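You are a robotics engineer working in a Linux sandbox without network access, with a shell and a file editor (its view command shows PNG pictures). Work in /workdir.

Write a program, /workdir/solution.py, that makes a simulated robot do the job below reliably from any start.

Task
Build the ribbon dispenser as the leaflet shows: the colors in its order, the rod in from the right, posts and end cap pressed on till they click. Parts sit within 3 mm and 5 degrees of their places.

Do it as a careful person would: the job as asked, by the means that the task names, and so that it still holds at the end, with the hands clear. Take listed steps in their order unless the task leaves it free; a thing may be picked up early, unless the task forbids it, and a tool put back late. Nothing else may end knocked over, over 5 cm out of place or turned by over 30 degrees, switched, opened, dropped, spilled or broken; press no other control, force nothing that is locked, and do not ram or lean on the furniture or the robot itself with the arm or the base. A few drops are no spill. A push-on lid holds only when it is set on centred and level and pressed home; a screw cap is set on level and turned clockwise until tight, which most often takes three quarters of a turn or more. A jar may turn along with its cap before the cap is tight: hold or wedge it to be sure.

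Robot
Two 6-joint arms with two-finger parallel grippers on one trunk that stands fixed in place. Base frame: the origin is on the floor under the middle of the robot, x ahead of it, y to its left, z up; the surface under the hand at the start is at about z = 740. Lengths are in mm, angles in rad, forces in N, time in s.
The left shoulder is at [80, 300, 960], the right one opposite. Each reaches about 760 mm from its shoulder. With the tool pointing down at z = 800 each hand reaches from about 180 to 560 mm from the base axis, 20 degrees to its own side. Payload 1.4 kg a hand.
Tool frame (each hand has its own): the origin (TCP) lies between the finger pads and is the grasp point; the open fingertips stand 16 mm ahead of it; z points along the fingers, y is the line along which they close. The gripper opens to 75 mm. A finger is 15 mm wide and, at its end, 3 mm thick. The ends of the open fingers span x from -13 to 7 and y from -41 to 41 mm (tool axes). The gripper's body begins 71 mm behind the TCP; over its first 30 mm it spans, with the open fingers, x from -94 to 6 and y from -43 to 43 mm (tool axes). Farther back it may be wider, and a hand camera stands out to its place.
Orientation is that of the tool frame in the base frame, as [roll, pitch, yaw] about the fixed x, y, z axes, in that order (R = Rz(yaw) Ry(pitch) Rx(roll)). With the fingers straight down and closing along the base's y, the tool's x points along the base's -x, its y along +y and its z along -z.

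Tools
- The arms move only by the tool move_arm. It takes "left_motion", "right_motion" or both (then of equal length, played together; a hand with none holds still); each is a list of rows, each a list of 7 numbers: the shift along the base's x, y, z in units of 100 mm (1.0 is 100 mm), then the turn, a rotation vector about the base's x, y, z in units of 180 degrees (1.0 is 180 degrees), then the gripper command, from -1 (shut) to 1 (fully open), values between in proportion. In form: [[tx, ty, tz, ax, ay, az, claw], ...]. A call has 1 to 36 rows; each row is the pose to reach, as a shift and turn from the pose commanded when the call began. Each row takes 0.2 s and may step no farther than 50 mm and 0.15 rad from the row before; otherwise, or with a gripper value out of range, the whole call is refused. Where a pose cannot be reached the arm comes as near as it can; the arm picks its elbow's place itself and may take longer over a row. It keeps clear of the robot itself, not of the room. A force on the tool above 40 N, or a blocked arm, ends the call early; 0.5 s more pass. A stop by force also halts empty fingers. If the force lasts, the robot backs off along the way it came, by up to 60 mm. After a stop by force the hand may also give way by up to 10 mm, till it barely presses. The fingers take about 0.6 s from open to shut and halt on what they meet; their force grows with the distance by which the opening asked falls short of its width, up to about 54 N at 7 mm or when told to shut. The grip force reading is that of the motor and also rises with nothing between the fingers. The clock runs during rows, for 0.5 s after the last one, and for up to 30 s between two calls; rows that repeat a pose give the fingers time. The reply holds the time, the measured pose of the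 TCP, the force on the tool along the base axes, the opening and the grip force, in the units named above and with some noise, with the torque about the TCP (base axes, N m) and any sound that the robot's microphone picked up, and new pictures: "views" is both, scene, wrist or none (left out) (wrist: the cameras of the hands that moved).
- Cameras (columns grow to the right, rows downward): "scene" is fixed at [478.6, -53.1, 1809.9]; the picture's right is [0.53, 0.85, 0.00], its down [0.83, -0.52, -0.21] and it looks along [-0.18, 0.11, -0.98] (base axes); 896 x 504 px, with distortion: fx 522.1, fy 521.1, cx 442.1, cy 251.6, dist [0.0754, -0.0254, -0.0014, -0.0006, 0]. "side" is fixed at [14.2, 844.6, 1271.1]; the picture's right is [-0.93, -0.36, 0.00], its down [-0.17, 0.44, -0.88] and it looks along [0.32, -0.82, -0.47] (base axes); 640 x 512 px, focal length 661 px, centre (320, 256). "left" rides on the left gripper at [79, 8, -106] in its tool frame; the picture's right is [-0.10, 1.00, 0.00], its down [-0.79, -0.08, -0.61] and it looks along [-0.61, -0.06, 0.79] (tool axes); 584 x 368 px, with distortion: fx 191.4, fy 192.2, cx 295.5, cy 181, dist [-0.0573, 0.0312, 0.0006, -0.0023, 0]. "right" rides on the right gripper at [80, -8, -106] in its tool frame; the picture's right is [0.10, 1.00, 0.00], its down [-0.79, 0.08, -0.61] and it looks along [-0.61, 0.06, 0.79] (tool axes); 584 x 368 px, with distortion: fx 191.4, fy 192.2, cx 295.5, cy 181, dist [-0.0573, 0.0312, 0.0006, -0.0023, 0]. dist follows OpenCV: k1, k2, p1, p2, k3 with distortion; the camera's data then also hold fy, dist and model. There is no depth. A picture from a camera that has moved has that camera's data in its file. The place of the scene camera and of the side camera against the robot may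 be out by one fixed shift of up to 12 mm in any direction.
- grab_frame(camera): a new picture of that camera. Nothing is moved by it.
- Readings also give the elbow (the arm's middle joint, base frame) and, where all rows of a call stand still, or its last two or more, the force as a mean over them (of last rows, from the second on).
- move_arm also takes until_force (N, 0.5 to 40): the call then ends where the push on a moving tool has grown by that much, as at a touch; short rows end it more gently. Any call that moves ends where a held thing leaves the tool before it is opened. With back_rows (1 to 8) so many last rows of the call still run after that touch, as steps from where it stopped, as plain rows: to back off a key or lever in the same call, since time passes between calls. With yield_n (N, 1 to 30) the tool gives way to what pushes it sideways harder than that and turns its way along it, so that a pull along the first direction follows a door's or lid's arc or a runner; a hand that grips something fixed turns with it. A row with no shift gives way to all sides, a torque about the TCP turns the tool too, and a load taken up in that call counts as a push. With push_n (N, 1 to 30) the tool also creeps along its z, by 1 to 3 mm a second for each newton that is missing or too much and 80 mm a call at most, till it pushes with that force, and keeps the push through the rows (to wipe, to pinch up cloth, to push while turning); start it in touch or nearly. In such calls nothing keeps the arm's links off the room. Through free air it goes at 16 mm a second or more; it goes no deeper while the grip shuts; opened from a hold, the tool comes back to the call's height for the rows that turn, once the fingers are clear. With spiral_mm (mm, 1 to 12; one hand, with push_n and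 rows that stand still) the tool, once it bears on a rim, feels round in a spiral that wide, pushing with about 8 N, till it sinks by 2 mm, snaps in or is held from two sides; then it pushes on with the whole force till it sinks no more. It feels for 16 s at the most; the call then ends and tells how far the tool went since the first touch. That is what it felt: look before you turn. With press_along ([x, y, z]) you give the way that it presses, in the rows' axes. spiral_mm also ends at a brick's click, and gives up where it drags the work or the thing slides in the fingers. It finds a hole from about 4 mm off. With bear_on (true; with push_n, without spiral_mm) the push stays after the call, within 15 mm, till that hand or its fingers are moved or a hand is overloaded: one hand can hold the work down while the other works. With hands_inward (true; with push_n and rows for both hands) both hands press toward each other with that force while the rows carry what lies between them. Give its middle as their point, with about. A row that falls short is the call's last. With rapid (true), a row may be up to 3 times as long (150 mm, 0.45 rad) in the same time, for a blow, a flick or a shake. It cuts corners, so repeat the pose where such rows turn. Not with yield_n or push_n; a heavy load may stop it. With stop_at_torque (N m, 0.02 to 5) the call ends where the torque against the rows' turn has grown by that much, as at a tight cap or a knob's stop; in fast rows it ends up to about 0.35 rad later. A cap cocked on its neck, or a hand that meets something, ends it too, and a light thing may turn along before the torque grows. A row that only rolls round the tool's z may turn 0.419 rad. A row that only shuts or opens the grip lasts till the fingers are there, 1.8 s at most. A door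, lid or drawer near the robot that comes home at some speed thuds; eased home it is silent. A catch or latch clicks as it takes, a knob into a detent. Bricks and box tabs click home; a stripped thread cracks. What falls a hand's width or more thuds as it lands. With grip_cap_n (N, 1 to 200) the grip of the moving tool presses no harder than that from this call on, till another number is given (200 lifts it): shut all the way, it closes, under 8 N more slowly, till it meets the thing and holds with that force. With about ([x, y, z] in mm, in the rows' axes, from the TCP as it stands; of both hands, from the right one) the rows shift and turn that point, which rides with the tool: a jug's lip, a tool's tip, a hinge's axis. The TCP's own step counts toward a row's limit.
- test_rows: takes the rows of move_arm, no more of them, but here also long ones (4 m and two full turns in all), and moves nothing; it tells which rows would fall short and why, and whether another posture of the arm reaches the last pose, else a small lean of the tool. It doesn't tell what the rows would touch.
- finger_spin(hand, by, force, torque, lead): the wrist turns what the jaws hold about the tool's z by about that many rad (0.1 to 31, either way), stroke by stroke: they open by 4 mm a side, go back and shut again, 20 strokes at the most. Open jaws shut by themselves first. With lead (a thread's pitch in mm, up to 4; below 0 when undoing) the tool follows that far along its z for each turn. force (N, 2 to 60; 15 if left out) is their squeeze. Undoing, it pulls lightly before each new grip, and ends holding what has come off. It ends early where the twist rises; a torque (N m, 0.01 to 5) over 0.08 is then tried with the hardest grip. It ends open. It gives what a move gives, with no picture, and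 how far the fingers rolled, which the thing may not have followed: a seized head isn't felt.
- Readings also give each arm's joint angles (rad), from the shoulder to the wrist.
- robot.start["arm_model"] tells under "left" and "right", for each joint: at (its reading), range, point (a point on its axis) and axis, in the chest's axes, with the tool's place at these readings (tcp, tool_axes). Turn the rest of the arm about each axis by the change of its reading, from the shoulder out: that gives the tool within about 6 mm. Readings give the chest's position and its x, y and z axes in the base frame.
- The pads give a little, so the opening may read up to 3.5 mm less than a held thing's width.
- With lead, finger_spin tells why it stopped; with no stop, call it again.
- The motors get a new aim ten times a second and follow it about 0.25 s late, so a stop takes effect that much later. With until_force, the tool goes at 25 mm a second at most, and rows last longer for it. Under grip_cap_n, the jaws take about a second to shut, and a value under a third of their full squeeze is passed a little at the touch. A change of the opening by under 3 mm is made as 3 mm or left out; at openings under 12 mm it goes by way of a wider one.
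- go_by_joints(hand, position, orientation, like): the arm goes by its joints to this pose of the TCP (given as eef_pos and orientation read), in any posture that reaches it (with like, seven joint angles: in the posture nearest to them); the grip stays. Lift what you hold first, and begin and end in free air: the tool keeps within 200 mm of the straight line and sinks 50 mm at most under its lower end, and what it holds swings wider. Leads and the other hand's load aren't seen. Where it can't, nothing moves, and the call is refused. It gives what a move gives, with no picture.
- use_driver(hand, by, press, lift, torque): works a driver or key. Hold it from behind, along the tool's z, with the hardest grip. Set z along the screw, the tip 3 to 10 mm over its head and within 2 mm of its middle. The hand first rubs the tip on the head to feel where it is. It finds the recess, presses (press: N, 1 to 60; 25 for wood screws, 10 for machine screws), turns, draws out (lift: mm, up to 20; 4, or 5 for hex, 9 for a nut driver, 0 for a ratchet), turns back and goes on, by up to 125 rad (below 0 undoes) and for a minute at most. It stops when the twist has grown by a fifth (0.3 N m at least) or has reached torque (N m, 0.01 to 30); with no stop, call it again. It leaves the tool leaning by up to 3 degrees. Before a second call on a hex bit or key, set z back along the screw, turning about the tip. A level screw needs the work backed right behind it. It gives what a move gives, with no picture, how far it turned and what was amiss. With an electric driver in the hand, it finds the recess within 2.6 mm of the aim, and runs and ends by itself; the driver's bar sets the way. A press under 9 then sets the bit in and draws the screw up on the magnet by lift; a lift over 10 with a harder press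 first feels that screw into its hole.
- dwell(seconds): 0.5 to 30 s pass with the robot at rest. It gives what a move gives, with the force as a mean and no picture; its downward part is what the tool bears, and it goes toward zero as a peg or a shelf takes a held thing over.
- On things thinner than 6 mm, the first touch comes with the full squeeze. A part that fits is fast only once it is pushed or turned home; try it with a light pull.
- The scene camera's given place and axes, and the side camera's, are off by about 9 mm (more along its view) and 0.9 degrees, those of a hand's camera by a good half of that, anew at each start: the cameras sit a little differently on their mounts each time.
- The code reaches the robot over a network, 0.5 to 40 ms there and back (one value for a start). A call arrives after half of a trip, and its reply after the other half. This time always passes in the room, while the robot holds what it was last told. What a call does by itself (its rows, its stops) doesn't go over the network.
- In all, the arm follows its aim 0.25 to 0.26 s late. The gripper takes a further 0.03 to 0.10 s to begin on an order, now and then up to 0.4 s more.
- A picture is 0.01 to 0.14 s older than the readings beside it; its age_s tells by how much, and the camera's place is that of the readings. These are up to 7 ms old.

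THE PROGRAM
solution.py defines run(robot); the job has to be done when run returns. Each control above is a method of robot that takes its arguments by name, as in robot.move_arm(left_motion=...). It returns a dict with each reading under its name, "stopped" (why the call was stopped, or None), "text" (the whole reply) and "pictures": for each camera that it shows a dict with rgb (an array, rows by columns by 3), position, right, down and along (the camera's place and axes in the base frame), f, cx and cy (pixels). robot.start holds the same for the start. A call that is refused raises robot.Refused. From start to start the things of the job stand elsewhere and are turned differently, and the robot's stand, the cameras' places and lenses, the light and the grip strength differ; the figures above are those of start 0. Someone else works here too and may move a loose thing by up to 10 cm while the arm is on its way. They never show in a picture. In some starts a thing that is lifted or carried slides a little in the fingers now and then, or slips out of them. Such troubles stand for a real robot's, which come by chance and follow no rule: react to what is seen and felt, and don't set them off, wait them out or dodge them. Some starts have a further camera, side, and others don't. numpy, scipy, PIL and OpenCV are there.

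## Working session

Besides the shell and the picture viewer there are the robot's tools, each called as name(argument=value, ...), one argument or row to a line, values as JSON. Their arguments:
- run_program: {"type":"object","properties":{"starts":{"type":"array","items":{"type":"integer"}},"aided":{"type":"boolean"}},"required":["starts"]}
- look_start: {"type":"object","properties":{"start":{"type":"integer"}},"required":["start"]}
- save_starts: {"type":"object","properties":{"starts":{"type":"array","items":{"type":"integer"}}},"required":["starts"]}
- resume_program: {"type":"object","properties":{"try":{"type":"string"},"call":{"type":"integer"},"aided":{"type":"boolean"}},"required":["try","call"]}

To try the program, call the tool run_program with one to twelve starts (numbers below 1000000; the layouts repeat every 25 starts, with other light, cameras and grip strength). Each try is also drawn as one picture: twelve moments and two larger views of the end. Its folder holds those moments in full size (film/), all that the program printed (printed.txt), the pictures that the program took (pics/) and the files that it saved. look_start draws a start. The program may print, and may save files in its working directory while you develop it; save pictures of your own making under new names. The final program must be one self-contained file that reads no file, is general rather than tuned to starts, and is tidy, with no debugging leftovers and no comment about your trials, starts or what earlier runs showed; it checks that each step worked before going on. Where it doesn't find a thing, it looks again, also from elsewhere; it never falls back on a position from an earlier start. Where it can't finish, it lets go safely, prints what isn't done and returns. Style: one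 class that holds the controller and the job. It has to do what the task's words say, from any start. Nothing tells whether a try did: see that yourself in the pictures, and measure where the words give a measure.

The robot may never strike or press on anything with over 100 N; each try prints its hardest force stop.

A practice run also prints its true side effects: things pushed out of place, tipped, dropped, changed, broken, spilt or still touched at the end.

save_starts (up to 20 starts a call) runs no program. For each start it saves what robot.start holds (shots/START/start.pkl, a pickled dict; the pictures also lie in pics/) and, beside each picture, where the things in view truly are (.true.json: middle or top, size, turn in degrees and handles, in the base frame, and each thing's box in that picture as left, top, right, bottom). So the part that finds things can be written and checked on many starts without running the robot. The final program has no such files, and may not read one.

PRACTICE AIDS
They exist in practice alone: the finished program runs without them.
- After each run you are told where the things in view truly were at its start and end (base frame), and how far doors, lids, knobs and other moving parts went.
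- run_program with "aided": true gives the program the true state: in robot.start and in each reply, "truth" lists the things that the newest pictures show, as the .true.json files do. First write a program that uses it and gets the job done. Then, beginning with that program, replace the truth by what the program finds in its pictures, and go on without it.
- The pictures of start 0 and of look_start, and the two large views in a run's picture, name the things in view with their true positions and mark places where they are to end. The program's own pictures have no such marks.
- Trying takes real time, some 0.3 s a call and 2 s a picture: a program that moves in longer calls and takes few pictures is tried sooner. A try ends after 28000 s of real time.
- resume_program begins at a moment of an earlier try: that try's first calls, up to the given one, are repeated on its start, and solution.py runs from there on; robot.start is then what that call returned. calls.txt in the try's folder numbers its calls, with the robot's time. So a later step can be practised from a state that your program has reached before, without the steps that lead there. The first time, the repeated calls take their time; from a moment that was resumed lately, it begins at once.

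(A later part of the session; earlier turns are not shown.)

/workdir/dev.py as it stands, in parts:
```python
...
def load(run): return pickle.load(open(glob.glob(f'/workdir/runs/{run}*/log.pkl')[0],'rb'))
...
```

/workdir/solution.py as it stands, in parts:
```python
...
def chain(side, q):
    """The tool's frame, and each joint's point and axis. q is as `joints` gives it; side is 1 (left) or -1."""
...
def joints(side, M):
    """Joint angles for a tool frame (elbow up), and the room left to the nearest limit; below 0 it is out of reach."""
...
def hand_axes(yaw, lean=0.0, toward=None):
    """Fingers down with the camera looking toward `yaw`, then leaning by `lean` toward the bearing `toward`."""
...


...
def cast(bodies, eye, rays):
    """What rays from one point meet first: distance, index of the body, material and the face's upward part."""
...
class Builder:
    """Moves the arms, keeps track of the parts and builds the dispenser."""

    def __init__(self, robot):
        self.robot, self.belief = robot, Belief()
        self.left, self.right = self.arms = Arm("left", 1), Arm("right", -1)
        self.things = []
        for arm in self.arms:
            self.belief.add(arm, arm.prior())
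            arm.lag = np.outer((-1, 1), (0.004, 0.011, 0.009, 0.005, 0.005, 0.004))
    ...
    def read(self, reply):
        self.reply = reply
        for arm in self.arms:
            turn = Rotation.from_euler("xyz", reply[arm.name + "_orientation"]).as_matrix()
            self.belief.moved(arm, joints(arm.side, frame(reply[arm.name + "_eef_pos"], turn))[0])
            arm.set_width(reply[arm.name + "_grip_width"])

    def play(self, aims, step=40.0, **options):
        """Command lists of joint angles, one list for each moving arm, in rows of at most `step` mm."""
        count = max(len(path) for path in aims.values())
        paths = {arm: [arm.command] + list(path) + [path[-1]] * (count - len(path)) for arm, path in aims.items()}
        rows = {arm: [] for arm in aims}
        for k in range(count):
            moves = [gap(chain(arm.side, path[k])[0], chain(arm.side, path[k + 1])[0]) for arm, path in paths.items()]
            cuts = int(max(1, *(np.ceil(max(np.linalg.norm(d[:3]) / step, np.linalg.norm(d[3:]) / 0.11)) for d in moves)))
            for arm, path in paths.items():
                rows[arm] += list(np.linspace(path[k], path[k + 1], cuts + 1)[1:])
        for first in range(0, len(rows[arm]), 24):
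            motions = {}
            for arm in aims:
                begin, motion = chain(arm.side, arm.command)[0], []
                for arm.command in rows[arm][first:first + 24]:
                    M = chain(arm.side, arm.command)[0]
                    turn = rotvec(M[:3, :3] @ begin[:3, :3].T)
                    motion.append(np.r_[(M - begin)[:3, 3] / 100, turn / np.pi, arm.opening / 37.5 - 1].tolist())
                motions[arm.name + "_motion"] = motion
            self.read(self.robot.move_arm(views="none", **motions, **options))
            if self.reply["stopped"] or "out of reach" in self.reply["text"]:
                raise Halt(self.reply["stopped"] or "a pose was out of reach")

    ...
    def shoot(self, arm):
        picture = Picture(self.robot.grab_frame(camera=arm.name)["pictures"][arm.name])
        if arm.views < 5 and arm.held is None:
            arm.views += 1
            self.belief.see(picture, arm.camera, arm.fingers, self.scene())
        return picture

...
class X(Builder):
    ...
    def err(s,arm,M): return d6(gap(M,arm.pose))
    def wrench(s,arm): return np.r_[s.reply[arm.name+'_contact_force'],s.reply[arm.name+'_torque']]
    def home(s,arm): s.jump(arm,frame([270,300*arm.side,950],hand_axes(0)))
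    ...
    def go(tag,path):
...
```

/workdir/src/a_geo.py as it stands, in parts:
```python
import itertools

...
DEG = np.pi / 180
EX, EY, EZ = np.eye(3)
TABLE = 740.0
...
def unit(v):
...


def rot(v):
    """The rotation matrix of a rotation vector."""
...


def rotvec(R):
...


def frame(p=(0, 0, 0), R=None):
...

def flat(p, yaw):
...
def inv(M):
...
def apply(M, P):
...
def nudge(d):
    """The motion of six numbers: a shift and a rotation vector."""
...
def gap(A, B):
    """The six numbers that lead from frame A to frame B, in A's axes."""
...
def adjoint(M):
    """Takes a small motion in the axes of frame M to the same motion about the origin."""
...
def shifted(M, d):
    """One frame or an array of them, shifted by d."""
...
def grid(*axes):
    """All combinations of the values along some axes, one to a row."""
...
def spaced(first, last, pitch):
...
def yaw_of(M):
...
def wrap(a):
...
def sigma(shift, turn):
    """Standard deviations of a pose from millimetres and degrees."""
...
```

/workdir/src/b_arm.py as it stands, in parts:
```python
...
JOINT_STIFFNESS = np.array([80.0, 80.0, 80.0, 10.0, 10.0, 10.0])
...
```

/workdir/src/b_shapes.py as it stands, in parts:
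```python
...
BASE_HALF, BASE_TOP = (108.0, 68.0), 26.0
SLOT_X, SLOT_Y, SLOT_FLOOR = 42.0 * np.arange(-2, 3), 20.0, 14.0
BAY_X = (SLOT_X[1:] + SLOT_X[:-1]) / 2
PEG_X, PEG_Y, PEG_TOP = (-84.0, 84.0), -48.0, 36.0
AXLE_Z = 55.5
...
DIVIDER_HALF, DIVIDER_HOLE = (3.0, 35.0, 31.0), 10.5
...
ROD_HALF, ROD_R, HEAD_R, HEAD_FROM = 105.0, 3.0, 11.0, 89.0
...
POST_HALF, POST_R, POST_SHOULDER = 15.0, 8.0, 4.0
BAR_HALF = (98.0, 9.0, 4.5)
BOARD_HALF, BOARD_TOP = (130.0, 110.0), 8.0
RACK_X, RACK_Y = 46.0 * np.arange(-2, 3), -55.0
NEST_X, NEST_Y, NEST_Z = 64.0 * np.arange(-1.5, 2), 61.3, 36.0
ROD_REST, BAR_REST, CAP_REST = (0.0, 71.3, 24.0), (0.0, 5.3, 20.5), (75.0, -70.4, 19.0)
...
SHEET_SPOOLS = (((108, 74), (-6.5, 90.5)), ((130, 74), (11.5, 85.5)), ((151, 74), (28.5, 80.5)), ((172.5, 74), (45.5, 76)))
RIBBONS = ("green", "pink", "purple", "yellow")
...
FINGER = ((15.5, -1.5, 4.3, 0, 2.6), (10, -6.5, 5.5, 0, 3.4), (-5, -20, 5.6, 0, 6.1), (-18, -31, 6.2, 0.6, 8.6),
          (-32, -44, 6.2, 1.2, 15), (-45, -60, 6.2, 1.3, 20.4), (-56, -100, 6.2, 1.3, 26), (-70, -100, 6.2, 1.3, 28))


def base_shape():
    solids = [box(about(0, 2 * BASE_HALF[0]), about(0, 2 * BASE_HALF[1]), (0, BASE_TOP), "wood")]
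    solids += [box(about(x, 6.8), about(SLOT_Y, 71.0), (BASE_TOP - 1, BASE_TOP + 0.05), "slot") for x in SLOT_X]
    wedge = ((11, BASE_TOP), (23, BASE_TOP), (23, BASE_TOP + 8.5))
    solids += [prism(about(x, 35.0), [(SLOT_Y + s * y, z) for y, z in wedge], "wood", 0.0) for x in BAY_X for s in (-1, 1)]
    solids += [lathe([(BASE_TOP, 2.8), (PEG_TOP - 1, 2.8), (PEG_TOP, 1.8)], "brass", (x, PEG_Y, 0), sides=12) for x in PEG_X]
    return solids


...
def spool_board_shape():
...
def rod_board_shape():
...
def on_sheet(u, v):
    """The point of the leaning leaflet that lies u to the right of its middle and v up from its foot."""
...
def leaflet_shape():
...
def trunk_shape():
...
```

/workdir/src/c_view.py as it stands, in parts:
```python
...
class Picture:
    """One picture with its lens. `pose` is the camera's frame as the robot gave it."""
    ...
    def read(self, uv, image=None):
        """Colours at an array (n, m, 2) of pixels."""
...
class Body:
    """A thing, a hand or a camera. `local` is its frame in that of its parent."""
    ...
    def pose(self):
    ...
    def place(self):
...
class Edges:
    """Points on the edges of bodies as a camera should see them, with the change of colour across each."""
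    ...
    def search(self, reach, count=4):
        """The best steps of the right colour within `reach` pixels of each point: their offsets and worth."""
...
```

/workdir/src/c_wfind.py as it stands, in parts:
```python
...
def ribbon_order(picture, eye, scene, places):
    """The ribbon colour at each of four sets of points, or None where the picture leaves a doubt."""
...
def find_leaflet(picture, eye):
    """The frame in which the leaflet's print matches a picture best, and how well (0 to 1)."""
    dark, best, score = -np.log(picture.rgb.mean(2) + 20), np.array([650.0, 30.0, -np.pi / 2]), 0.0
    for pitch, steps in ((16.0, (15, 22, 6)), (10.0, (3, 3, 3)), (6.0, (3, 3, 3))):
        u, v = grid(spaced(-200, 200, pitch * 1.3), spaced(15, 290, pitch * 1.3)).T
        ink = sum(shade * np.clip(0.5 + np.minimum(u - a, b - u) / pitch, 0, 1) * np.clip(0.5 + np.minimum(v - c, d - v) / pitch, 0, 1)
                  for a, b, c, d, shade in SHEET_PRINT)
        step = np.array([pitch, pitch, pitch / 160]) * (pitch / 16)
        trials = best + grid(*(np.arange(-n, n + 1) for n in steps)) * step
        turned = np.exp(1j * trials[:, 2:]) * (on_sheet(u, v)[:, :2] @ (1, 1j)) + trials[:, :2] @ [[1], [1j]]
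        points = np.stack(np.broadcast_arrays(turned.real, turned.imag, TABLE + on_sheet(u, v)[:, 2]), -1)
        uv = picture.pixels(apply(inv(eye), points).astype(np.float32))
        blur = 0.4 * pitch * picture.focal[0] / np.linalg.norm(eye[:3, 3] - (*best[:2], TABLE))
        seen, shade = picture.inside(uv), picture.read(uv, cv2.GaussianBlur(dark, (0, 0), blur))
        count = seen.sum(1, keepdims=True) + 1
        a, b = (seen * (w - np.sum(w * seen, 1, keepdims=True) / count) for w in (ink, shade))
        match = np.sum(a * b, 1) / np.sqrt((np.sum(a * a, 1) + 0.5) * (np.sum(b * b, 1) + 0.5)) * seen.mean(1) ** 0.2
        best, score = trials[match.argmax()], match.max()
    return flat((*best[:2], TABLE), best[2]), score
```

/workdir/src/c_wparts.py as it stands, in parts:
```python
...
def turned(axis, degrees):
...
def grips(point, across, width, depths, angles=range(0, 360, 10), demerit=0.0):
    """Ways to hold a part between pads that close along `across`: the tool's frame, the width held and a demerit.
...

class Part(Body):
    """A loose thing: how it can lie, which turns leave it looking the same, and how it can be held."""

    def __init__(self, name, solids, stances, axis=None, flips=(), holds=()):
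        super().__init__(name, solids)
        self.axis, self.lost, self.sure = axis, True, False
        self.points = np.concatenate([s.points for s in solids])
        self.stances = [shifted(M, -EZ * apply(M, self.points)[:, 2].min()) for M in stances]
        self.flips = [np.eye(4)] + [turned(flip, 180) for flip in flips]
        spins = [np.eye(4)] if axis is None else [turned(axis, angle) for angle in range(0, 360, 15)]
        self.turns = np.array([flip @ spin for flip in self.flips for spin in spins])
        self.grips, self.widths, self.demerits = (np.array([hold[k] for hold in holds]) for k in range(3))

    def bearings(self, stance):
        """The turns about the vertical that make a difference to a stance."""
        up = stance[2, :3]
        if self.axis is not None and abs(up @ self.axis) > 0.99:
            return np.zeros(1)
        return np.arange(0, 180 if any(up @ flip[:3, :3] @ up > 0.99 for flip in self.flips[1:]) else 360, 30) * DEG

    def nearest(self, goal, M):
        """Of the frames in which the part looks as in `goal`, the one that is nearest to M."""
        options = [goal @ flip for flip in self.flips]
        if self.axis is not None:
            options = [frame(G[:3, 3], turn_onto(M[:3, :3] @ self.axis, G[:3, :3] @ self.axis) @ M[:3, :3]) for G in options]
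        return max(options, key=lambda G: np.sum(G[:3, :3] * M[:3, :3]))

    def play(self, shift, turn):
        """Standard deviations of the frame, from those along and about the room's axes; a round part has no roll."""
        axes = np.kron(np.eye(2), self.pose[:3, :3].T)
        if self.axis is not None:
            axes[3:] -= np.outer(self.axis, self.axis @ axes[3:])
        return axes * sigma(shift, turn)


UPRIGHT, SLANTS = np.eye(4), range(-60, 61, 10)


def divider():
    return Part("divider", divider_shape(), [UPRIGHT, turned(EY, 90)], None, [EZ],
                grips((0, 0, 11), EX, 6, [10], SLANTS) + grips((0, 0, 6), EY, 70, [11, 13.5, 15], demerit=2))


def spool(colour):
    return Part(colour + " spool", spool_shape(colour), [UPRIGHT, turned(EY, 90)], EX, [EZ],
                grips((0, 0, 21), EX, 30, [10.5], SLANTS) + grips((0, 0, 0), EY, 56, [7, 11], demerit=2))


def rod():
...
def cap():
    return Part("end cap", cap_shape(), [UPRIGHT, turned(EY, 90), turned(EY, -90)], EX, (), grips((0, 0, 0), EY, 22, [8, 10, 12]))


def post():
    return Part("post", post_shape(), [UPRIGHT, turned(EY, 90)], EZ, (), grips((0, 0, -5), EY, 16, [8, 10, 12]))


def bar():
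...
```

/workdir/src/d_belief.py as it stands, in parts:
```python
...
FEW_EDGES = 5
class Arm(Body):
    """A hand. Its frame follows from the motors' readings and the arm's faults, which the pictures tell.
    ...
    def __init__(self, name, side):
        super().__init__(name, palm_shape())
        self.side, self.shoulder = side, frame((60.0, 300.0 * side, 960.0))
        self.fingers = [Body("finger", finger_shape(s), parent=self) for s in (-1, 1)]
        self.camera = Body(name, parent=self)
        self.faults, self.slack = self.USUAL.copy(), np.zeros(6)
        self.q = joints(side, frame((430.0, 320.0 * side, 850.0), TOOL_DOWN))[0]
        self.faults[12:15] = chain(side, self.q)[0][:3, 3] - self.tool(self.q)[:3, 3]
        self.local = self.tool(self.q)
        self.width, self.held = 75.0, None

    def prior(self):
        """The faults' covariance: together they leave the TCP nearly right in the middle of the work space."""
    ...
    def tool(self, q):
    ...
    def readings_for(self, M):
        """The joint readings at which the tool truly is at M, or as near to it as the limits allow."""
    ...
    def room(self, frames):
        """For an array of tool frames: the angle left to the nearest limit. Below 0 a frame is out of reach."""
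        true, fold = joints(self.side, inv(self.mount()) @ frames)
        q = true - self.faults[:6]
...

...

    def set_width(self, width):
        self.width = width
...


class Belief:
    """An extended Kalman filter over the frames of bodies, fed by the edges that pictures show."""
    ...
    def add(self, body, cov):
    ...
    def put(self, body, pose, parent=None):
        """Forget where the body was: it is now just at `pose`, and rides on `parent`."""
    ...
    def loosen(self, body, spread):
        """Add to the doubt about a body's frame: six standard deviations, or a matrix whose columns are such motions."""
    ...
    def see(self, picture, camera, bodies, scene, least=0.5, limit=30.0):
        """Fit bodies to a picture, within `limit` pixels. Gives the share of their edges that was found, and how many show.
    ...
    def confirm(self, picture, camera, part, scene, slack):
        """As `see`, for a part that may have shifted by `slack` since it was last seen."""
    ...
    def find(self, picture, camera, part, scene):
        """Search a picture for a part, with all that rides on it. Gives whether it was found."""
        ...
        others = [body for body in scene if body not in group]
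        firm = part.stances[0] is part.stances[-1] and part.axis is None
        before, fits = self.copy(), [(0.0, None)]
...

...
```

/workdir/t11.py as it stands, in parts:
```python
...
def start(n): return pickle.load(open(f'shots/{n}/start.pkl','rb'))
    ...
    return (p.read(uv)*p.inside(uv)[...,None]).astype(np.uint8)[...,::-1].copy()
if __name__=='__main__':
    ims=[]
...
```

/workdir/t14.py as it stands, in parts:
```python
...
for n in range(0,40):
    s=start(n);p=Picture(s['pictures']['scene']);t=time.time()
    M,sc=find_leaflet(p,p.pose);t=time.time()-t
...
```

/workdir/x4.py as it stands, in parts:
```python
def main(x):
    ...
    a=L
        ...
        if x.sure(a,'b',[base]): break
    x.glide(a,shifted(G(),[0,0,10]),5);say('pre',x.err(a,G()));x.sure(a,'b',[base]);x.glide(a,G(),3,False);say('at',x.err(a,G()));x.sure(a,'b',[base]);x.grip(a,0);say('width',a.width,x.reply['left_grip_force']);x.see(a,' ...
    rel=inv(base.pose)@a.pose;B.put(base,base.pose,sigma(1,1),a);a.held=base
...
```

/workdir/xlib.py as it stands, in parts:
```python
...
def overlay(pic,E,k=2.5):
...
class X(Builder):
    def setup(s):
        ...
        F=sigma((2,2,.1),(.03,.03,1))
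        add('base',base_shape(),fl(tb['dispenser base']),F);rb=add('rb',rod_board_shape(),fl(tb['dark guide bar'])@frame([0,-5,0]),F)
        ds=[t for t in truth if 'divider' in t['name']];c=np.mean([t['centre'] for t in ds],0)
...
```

View /workdir/tmp/a.png

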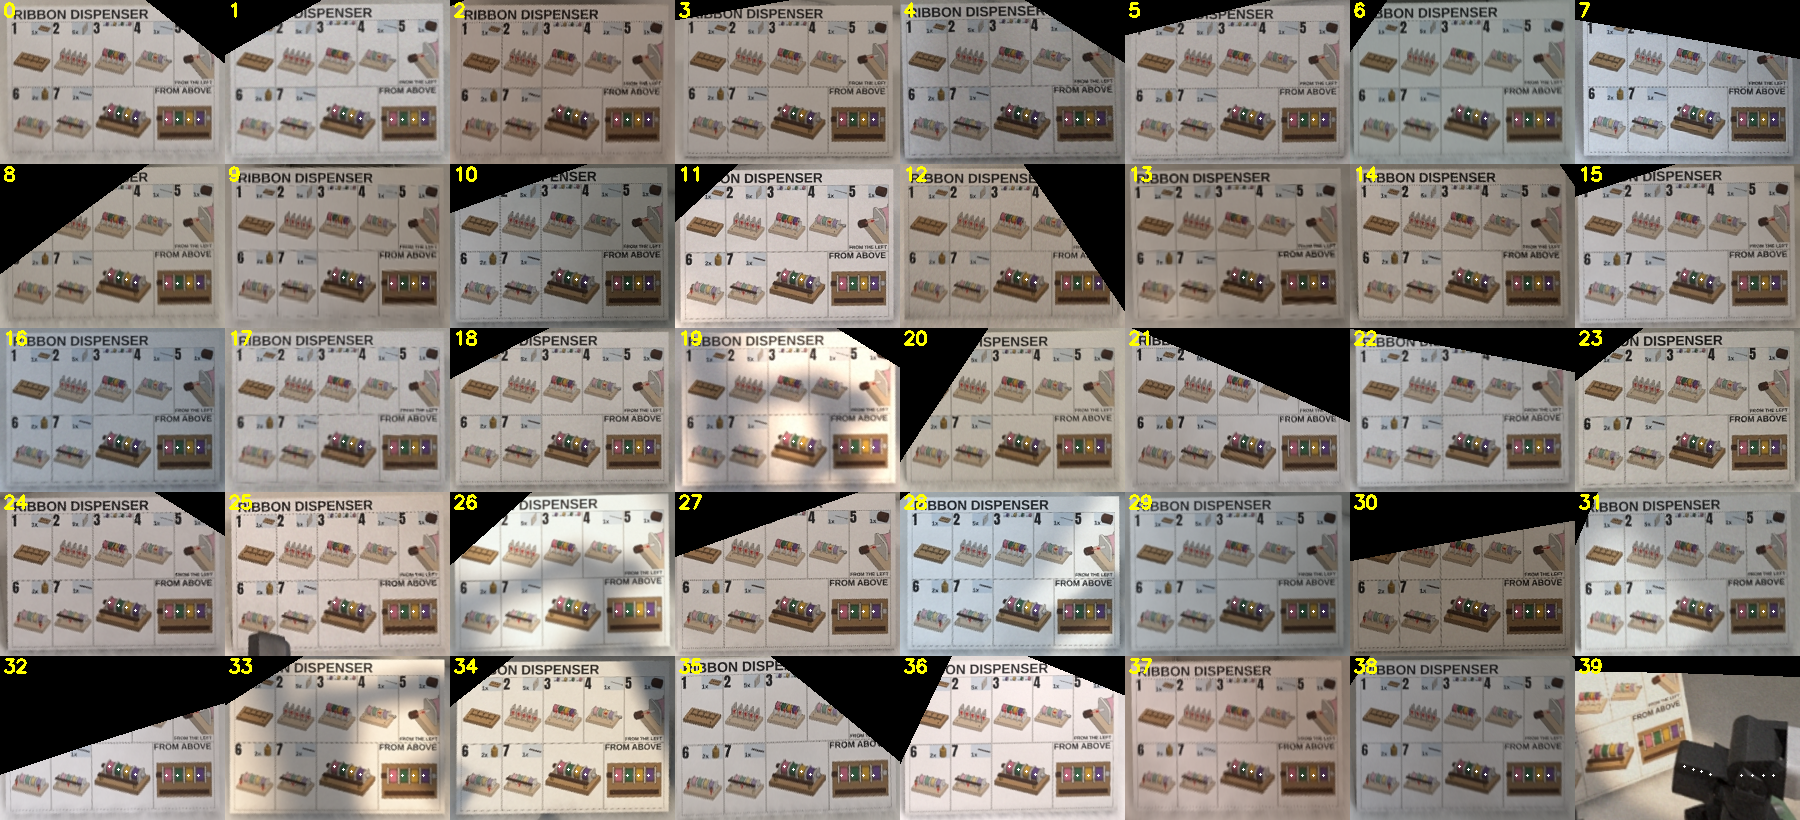

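```bash
cd /workdir && python3 - <<'E'
s=open('src/c_wfind.py').read()
s=s.replace("""    dark, best, score = -np.log(picture.rgb.mean(2) + 20), np.array([650.0, 30.0, -np.pi / 2]), 0.0
""","""    best, score = np.array([650.0, 30.0, -np.pi / 2]), 0.0
    scale = picture.focal[0] / np.linalg.norm(eye[:3, 3] - (*best[:2], TABLE))
    light = np.log(picture.rgb.min(2) + 20)
    dark = np.minimum(cv2.morphologyEx(light, cv2.MORPH_BLACKHAT, np.ones((int(75 * scale) | 1,) * 2)), 0.8)
    dark = np.maximum(dark - cv2.morphologyEx(dark, cv2.MORPH_OPEN, np.ones((int(25 * scale) | 1,) * 2)) / 2, 0)
""").replace("""        blur = 0.4 * pitch * picture.focal[0] / np.linalg.norm(eye[:3, 3] - (*best[:2], TABLE))
""","").replace("(0, 0), blur))","(0, 0), 0.4 * pitch * scale))")
open('src/c_wfind.py','w').write(s)
E
python3 t14.py | awk '{printf "%s; ", $0} END {print ""}' | sed "s/\['pink', 'green', 'yellow', 'purple'\]/ok/g"
cat > t15.py <<'E'
from t11 import *
def truth(n,cam='scene'): 
    t=json.load(open(f'shots/{n}/pics/000_{cam}.true.json'));return t if isinstance(t,list) else t.get('things',t)
def survey(s):
    B=Belief();p=Picture(s['pictures']['scene']);cam=Body('scene');B.put(cam,p.pose);B.loosen(cam,sigma((9,9,13),.7))
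    M,sc=find_leaflet(p,p.pose)
    scene=[Body('t',trunk_shape()),Body('l',leaflet_shape(),inv(cam.pose)@M,cam)]
    base=Part('base',base_shape(),[UPRIGHT]);sb=Part('sb',spool_board_shape(),[UPRIGHT]);rb=Part('rb',rod_board_shape(),[UPRIGHT])
    kids=[]
    for b in(base,sb,rb): B.put(b,np.eye(4))
    def on(part,board,at,sh=.5,tu=.4):
        B.put(part,board.pose@frame(at),board);B.loosen(part,part.play(sh,tu));kids.append(part);return part
    ds=[on(divider(),sb,(x,RACK_Y,39)) for x in RACK_X];on(bar(),rb,BAR_REST);on(rod(),rb,ROD_REST);on(cap(),rb,CAP_REST)
    out={}
    for b in(sb,rb,base):
        g=[k for k in kids if k.parent is b];t=time.time();ok=B.find(p,cam,b,scene+g)
        if ok: scene+=[b]+g
        out[b.name]=(ok,time.time()-t)
    order=ribbon_order(p,cam.pose,scene,apply(sb.pose,np.array([[(x+dx,NEST_Y+dy,NEST_Z+20) for dx in(-6,0,6) for dy in(-8,0,8)] for x in NEST_X])))
    if order: scene+=[on(spool(c),sb,(x,NEST_Y,NEST_Z)) for c,x in zip(order,NEST_X)]
    ps=[post(),post()]
    for q in ps:
        B.put(q,np.eye(4));t=time.time();ok=B.find(p,cam,q,scene);out['p%d'%ps.index(q)]=(ok,time.time()-t)
        if ok: scene.append(q)
    return B,p,cam,scene,base,sb,rb,ps,order,out
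if __name__=='__main__':
  ims=[]
  for n in map(int,sys.argv[1:]) if sys.argv[1:] else range(40):
    B,p,cam,scene,base,sb,rb,ps,order,out=survey(start(n));T={t['name']:t for t in truth(n)}
    def e(b,name,dyaw=0):
        if name not in T or not out[b.name][0]: return '--'
        t=T[name];return '%d/%d'%(np.linalg.norm(b.place[:2]-t['centre'][:2]),wrap(yaw_of(b.pose)-t['yaw']*DEG)/DEG)
    pp=[t['centre'] for t in truth(n) if 'post' in t['name']]
    print(n,'base',e(base,'dispenser base'),'rb',e(rb,'dark guide bar'),'sb',out['sb'][0] and round(yaw_of(sb.pose)/DEG),''.join(c[:2] for c in order or ''),'posts',[int(min([np.linalg.norm(q.place-c) for c in pp]+[999])) if out['p%d'%i][0] else None for i,q in enumerate(ps)],len(pp),' '.join('%.1f'%v[1] for v in out.values()))
    E=Edges(p,cam.pose,[b for b in scene if b.state is not None],scene);E.search(3);cv2.imwrite(f'tmp/f{n}.jpg',overlay(p,E,2))
E
python3 t15.py
```

```text
0 [544.25  16.25] -91 0.75 ok 1.2; 1 [755.75  94.  ] -88 0.69 ok 0.8; 2 [640.25 -84.25] -86 0.75 ok 0.8; 3 [519.75  43.75] -79 0.71 ok 0.9; 4 [707.75  58.  ] -71 0.75 ok 0.7; 5 [675.75   7.75] -98 0.75 ok 1.1; 6 [650.  82.] -98 0.78 ok 0.8; 7 [592.25  68.25] -86 0.76 ok 0.9; 8 [631.75 114.  ] -83 0.75 ok 0.8; 9 [650.  14.] -89 0.78 ok 1.0; 10 [698.   112.25] -79 0.7 ok 0.8; 11 [738.5 -78. ] -100 0.74 ok 0.9; 12 [594.5  139.75] -71 0.77 ok 0.8; 13 [ 644.25 -114.  ] -86 0.72 ok 0.9; 14 [563.75  74.  ] -89 0.74 ok 1.0; 15 [691.75 130.  ] -78 0.71 ok 0.8; 16 [ 556.25 -114.  ] -89 0.71 ok 1.1; 17 [726.  -2.] -90 0.74 ok 0.7; 18 [704.25  11.75] -99 0.74 ok 1.3; 19 [774.    31.75] -82 0.73 ok 0.8; 20 [658.5 218. ] -97 0.76 ok 1.2; 21 [522.   -63.75] -86 0.78 ok 0.8; 22 [694. -54.] -84 0.75 ok 1.2; 23 [590. 106.] -93 0.7 ok 0.8; 24 [748.25 -42.5 ] -101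 0.74 ok 1.1; 25 [522.  14.] -92 0.72 ok 0.8; 26 [764.25 110.  ] -88 0.73 ok 1.2; 27 [659.75 -86.  ] -85 0.71 ok 0.8; 28 [531.75  26.  ] -80 0.7 ok 1.2; 29 [682.    87.75] -71 0.73 ok 0.8; 30 [698.    -8.25] -97 0.7 ok 1.2; 31 [630. 106.] -97 0.74 ok 0.8; 32 [615.75  80.25] -85 0.75 ok 1.1; 33 [631.75 131.25] -83 0.7 ok 0.8; 34 [640.25  27.75] -90 0.73 ok 1.1; 35 [674.5  107.75] -79 0.77 ok 0.8; 36 [743.75 -79.75] -101 0.74 ok 0.9; 37 [608.25 101.5 ] -72 0.75 ok 0.8; 38 [646. -82.] -87 0.76 ok 1.2; 39 [627.75  63.75] -89 0.68 ok 0.8; 
0 base -- rb 6/0 sb -79 yepupigr posts [11, 7] 2 2.0 1.6 0.9 0.4 0.5
1 base 5/0 rb 10/0 sb -91 yepupigr posts [5, 4] 2 1.7 1.7 0.7 0.5 0.4
2 base 16/0 rb 8/0 sb -103 yepupigr posts [15, 14] 2 2.0 1.8 0.6 0.4 0.3
3 base 12/0 rb 12/0 sb -88 yepupigr posts [11, 12] 2 1.9 1.6 0.9 0.6 0.4
4 base 10/0 rb 15/0 sb -87 yepupigr posts [12, 12] 2 2.2 1.8 1.0 0.4 0.4
5 base 14/0 rb 11/0 sb -76 yepupigr posts [15, 15] 2 2.4 2.0 1.0 0.6 0.4
6 base 23/0 rb 22/0 sb -85 yepupigr posts [25, 25] 2 2.1 1.9 0.8 0.5 0.5
7 base 18/-1 rb 31/-1 sb -99  posts [24, 24] 2 2.5 2.0 0.9 0.6 0.5
8 base 22/0 rb 22/0 sb -85 yepupigr posts [22, 608] 2 2.4 1.8 0.8 0.5 0.5
9 base 7/0 rb 3/0 sb -87 yepupigr posts [7, 8] 2 2.0 1.9 0.8 0.6 0.6
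10 base 5/0 rb 3/-1 sb -90 yepupigr posts [2, 1] 2 2.2 1.8 0.8 0.5 0.5
11 base 8/0 rb 10/0 sb -93 yepupigr posts [7, 6] 2 2.4 2.0 0.9 0.6 0.6
12 base 9/0 rb 10/0 sb -85 yepupigr posts [13, 13] 2 2.5 2.0 0.9 0.6 0.6
13 base 4/0 rb 8/0 sb -81 yepupigr posts [4, 4] 2 1.9 1.7 0.7 0.5 0.4
14 base 5/0 rb -- sb -83 yepupigr posts [8, 8] 2 2.2 1.9 0.7 0.4 0.4
15 base 11/0 rb 14/0 sb -74 yepupigr posts [8, 9] 2 2.2 1.8 0.7 0.5 0.4
16 base -- rb 27/0 sb -97 yepupigr posts [21, 21] 2 1.7 1.7 1.1 0.5 0.6
17 base 16/0 rb 21/0 sb -99 yepupigr posts [16, 15] 2 1.9 1.6 0.7 0.5 0.4
18 base 9/0 rb 13/0 sb -91 yepupigr posts [9, 11] 2 2.2 2.0 0.8 0.6 0.5
19 base 11/0 rb 17/0 sb -99 yepupigr posts [12, 12] 2 2.1 1.8 0.8 0.5 0.5
20 base 6/0 rb 13/0 sb -81 yepupigr posts [7, 9] 2 2.5 1.9 0.9 0.6 0.5
21 base 0/1 rb 1/1 sb -90 yepupigr posts [5, 9] 2 2.7 1.7 1.0 0.5 0.4
22 base 7/1 rb 4/1 sb -91 yepupigr posts [9, 10] 2 2.4 1.8 0.9 0.6 0.5
23 base 8/0 rb 13/-1 sb -80 yepupigr posts [6, 11] 2 2.2 2.0 0.8 0.5 0.5
24 base 2/0 rb 5/0 sb -84 yepupigr posts [1, 1] 2 2.1 1.7 1.2 0.5 0.5
25 base 9/-1 rb 16/0 sb -79 yepupigr posts [None, None] 2 2.1 1.8 0.9 0.3 0.3
26 base 10/1 rb 8/0 sb -90 yepupigr posts [11, 13] 2 2.2 2.1 0.9 0.5 0.6
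27 base 3/0 rb 5/0 sb -103 yepupigr posts [2, 2] 2 2.6 2.0 1.4 0.6 0.6
28 base 8/-1 rb 17/-1 sb -90 yepupigr posts [11, 12] 2 2.0 1.6 0.8 0.5 0.5
29 base 6/0 rb 10/0 sb -87 yepupigr posts [6, 7] 2 2.3 2.0 0.9 0.6 0.5
30 base 13/0 rb 11/0 sb -76 yepupigr posts [15, 14] 2 2.6 2.1 0.9 0.6 0.6
31 base 6/0 rb 6/0 sb -84 yepupigr posts [6, 5] 2 2.0 1.7 0.7 0.6 0.3
32 base 11/0 rb 9/0 sb -97 yepupigr posts [13, 13] 2 2.3 1.9 0.9 0.6 0.5
33 base 2/0 rb 11/0 sb -85 yepupigr posts [5, 5] 2 2.0 1.8 0.7 0.5 0.5
34 base -- rb 19/0 sb -87  posts [13, 12] 2 2.4 1.9 1.2 0.5 0.5
35 base 14/0 rb 14/0 sb -88 yepupigr posts [15, 15] 2 2.3 2.0 0.8 0.6 0.6
36 base 13/-1 rb 9/0 sb -94 yepupigr posts [10, 12] 2 2.5 2.1 0.9 0.6 0.6
37 base 16/0 rb 14/0 sb -86 yepupigr posts [19, 18] 2 2.4 1.9 0.8 0.4 0.3
38 base 7/0 rb 6/0 sb -81 yepupigr posts [6, 7] 2 2.3 2.1 0.8 0.6 0.6
39 base 14/0 rb 14/-1 sb -83 yepupigr posts [16, 15] 2 2.0 1.5 1.0 0.4 0.4
```

```bash
cd /workdir && python3 - <<'E'
s=open('src/c_wparts.py').read()
a=s.index('class Part(Body)');b=s.index('    def bearings')
s=s[:a]+'''class Part(Body):
    """A loose thing: how it can lie, which turns leave it looking the same, and how it can be held.

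    Let go at up to `rock` degrees from a stance, it falls into that stance.
    """

    def __init__(self, name, solids, stances=(np.eye(4),), axis=None, flips=(), holds=(), rock=0):
        super().__init__(name, solids)
        self.axis, self.lost, self.sure = axis, True, False
        points = np.concatenate([np.linspace(*edge, 2 + int(np.linalg.norm(edge[1] - edge[0]) / 8)) for s in solids for edge in s.ends])
        self.points = points[np.unique(np.round(points / 3), axis=0, return_index=True)[1]]
        self.stances = [shifted(M, -EZ * apply(M, points)[:, 2].min()) for M in stances]
        self.flips = [np.eye(4)] + [turned(flip, 180) for flip in flips]
        spins = [np.eye(4)] if axis is None else [turned(axis, angle) for angle in range(0, 360, 15)]
        self.turns = np.array([flip @ spin for flip in self.flips for spin in spins])
        self.grips, self.widths, self.demerits = (np.array([hold[k] for hold in holds]) for k in range(3))
        if holds:
            apart = np.arccos(np.clip(self.grips[:, :3, 2] @ self.grips[:, :3, 2].T, -1, 1)) / DEG
            alike = (self.demerits[:, None] == self.demerits) & (apart < rock + 1)
            self.askew = np.where(alike, 0.6 * (apart / 10) ** 2, np.inf)

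'''+s[b:]
a=s.index('    def play(');b=s.index('UPRIGHT, SLANTS')
s=s[:a]+'''    def play(self, shift, turn, pivot=None):
        """The motions of so many mm and degrees in the frame `pivot`, or in the room's axes; a round part has no roll."""
        motions = adjoint(inv(self.pose) @ (frame(self.place) if pivot is None else pivot)) * sigma(shift, turn)
        if self.axis is not None:
            motions[3:] -= np.outer(self.axis, self.axis @ motions[3:])
        return motions


'''+s[b:]
s=s.replace("grips((0, 0, 0), EY, 56, [7, 11], demerit=2))","grips((0, 0, 0), EY, 56, [7, 11], demerit=2), 10)")
s=s.replace('''EX, (), grips((0, 0, 0), EY, 22, [8, 10, 12]))''','''EX, (),
                grips((0, 0, 0), EY, 22, [8, 10, 12]), 20)''').replace("grips((0, 0, -5), EY, 16, [8, 10, 12]))","grips((0, 0, -5), EY, 16, [8, 10, 12]), 20)")
s=s.replace("def divider():",'''def base():
    """The base is held with a fingertip in each of two slots."""
    return Part("base", base_shape(), holds=[hold for x in BAY_X for across in (EX, -EX) for hold in
                                             grips((x, SLOT_Y, BASE_TOP - 3), across, 35, [12], range(-30, 41, 10))])


def divider():''')
s+='''

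class Seat:
    """Where a part belongs, in the base's axes.

    It goes in along `way` and enters a hole at each of the `gates`, so many mm from home. It is let go `drop` mm from home,
    or pressed on if it `clicks`.
    """

    def __init__(self, name, parts, place, way, gates, drop=0.0, clicks=False, arms=("left", "right")):
        self.name, self.parts, self.local, self.way, self.gates = name, parts, frame(place), way, gates
        self.drop, self.clicks, self.arms, self.part = drop, clicks, arms, None
'''
open('src/c_wparts.py','w').write(s)
s=open('src/d_belief.py').read()
s=s.replace("firm = part.stances[0] is part.stances[-1] and part.axis is None","firm = len(part.stances) == 1 and part.axis is None")
s=s.replace('''    def set_width(self, width):''','''    def yielding(self, q, wrench):
        """By how much the command has to lead the joints q for the TCP to give a force (N) and a torque (N m)."""
        M, points, axes = chain(self.side, q)
        torques = np.cross(axes, M[:3, 3] - points) @ wrench[:3] / 1000 + axes @ wrench[3:]
        return torques * (1 / JOINT_STIFFNESS + self.faults[6:12])

    def balls(self, q):
        """The arm at readings q as balls: rows of x, y, z and radius."""
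        M, points, _ = chain(self.side, q)
        links = np.concatenate([np.linspace(a, b, 5) for a, b in zip(points[1:4], points[2:5])])
        return np.r_[np.c_[links, np.full(len(links), 48.0)], np.c_[apply(M, HAND_BALLS[:, :3]), HAND_BALLS[:, 3]]]

    def set_width(self, width):''')
s=s.replace("        self.width, self.held = 75.0, None\n","""        self.width, self.opening, self.held, self.views = 75.0, 75.0, None, 0
        self.command, self.heading = self.q, np.zeros(6)
        self.droop, self.friction = np.zeros(6), np.array([3, 10, 5, 3, 4, 5]) / 1000
""")
open('src/d_belief.py','w').write(s)
s=open('src/b_shapes.py').read()
s=s.replace('''

def base_shape():''','''
HAND_BALLS = np.array([(x, side * y, z, r) for side in (-1, 1) for x, y, z, r in (
    (-5, 20, 0, 24), (-22, 28, -38, 30), (-72, 24, -76, 38), (-16, 24, -80, 38), (-44, 0, -130, 36), (-44, 0, -168, 44),
    (35, 4, -120, 18), (87, 8, -117, 22))], float)


def base_shape():''',1).replace("-100, 6.2, 1.3, 28))\n\nHAND_BALLS","-100, 6.2, 1.3, 28))\nHAND_BALLS")
open('src/b_shapes.py','w').write(s)
E
cat > src/d_ground.py <<'E'


# ---------------------------------------------------------------- room for the hands

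TIGHT, FAIR, WIDE = 0, 1, 2


@functools.cache
def hand_points(width, opening):
    """Points on all that a hand sweeps as it closes from `opening` to `width`, and which of them are fingertip."""
    profile, points = np.array(FINGER[::-1]), []
    for z in (15.5, 12, 8, 4, 0, -5, -11, -18, -25, -32, -39, -45, -56, -70):
        x0, x1, inner, outer = (np.interp(z, profile[:, 0], column) for column in profile.T[1:])
        pitch = 5 if z > -12 else 12
        points += [grid(spaced(x0, x1, pitch), side * spaced(width / 2 + inner, opening / 2 + outer, pitch + 2), [z]) for side in (-1, 1)]
    points += [grid(spaced(-94, 6, 14), spaced(-48, 48, 14), [-62]), grid((-94, 6), spaced(-48, 48, 14), (-80, -100)),
               grid((-76, -44, -12), (-32, 0, 32), (-130, -160, -190)), grid((77, 97), (-18, 0, 18), (-127, -107)),
               grid(spaced(0, 70, 12), (-8, 8), [-112])]
    points = np.concatenate(points)
    return points, points[:, 2] > -12


class Ground:
    """The height of everything as seen from above, on a grid of 1 mm, widened by several margins."""

    CORNER, SIZE, WIDENED = np.array([-100, -850]), (1150, 1700), (0, 2, 6, 14)
    # Per kind of margin, for the rest of a hand and for its fingertips: the map to use and the height to keep above it.
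    MAP = np.array([(2, 1), (3, 2), (3, 3)])
    ABOVE = np.array([(4.0, 0.8), (10.0, 2.0), (16.0, 16.0)])

    def __init__(self, bodies):
        height = np.full(self.SIZE, TABLE, np.float32)
        for P in sorted((apply(body.pose, solid.points) for body in bodies for solid in body.solids), key=lambda P: P[:, 2].max()):
            hull = cv2.convexHull(np.round(8 * (P[:, :2] - self.CORNER)[:, ::-1]).astype(np.int32))
            cv2.fillConvexPoly(height, hull, float(P[:, 2].max()), shift=3)
        self.maps = np.stack([cv2.dilate(height, np.ones((2 * r + 1,) * 2)) for r in self.WIDENED])

    def under(self, frames, points, maps):
        """For points that ride on each of some frames: their heights, and the ground's."""
        P = frames[:, :3, :3] @ points.T + frames[:, :3, 3:]
        i, j = (np.clip(P[:, k] - self.CORNER[k] + 0.5, 0, self.SIZE[k] - 1).astype(np.int32) for k in (0, 1))
        return P[:, 2], self.maps[maps, i, j]

    def clearance(self, frames, points, tips, margin):
        """How far each frame could sink with that margin kept."""
        own, ground = self.under(frames, points, self.MAP[margin, tips.astype(int)])
        return (own - ground - self.ABOVE[margin, tips.astype(int)]).min(1)

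    def costs(self, arm, frames, width, opening, steep=1.5):
        """How awkward it is to come down to each of the tool frames; infinite where it cannot be done."""
        cost = np.full(len(frames), np.inf)
        which = np.flatnonzero((frames[:, 2, 2] < -0.45) & (np.abs(frames[:, 2, 1]) < 0.55))
        room = np.minimum(arm.room(frames[which]), arm.room(shifted(frames[which], 45 * EZ)) + 0.03)
        which, room = which[room > 0.05], room[room > 0.05]
        if len(which):
            M, hand = frames[which], hand_points(width, opening)
            lean = np.arccos(np.minimum(-M[:, 2, 2], 1)) / (45 * DEG)
            squeeze = np.clip(-self.clearance(M, *hand, FAIR) / 4, 0, 1)
            cost[which] = np.where(self.clearance(M, *hand, TIGHT) > 0, 0.12 / room + steep * lean ** 2 + 5 * M[:, 2, 1] ** 2 + squeeze, np.inf)
        return cost

    def holds(self, arm, part, poses, spare, steep=1.5):
        """Per grip: the least cost of holding a part at all of the poses with `spare` mm of opening, and the turn that gives it."""
        cost = np.zeros((len(part.turns), len(part.grips)))
        for width in np.unique(part.widths):
            group = part.widths == width
            tools = (part.turns[:, None] @ part.grips[group]).reshape(-1, 4, 4)
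            for pose in poses:
                cost[:, group] += self.costs(arm, pose @ tools, width, min(width + spare, 75), steep).reshape(len(part.turns), -1) / len(poses)
        return cost.min(0), cost.argmin(0)

    def rests(self, part, spots):
        """The frames in which a part can be left at the spots, on level ground and clear of other things."""
        frames = np.array([flat((x, y, 0), yaw) @ stance for x, y in spots for stance in part.stances for yaw in part.bearings(stance)])
        low, high = (self.under(frames, part.points, k)[1] for k in (0, 3))
        level = (high.max(1) - low.min(1) < 1) & (low.min(1) < TABLE + BASE_TOP + 2)
        return shifted(frames[level], low[level].max(1)[:, None] * EZ)

    def space(self, spots):
        """How far the spots are from anything that stands on the table."""
        distance = cv2.distanceTransform((self.maps[0] < TABLE + 2).astype(np.uint8), cv2.DIST_L2, 5)
        return distance[tuple((spots - self.CORNER).astype(int).T)]
E
sed -i 's/^import itertools/import functools\nimport itertools/' src/a_geo.py
cat > src/e_control.py <<'E'


# ---------------------------------------------------------------- the controller and the job

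class Halt(Exception):
    """Something did not go as planned."""


class Builder:
    """Moves the arms, keeps track of the parts and builds the dispenser."""

    PICK_SPARE, FREE_SPARE = 16, 9

    def __init__(self, robot):
        self.robot, self.belief, self.random = robot, Belief(), np.random.default_rng(0)
        self.left, self.right = self.arms = Arm("left", 1), Arm("right", -1)
        for arm in self.arms:
            self.belief.add(arm, arm.prior())
        self.read(robot.start)
        self.cameras = {name: Body(name) for name in ("scene", "side") if name in robot.start["pictures"]}
        for name, camera in self.cameras.items():
            self.belief.put(camera, Picture(robot.start["pictures"][name]).pose)
            self.belief.loosen(camera, sigma((9, 9, 13), 0.7))
        for arm in self.arms:
            mount = inv(chain(arm.side, arm.q)[0]) @ Picture(robot.start["pictures"][arm.name]).pose
            self.belief.put(arm.camera, arm.pose @ mount, arm)
            self.belief.loosen(arm.camera, sigma((4.5, 4.5, 8), 0.4))
        self.trunk, self.leaflet = Body("trunk", trunk_shape()), Body("leaflet", leaflet_shape())
        self.leaflet.lost, self.order, self.edge = True, None, None
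        self.base = base()
        self.spool_board, self.rod_board = Part("spool board", spool_board_shape()), Part("rod board", rod_board_shape())
        self.dividers, self.spools = [divider() for _ in RACK_X], {colour: spool(colour) for colour in RIBBONS}
        self.rod, self.cap, self.bar, self.posts = rod(), cap(), bar(), [post(), post()]
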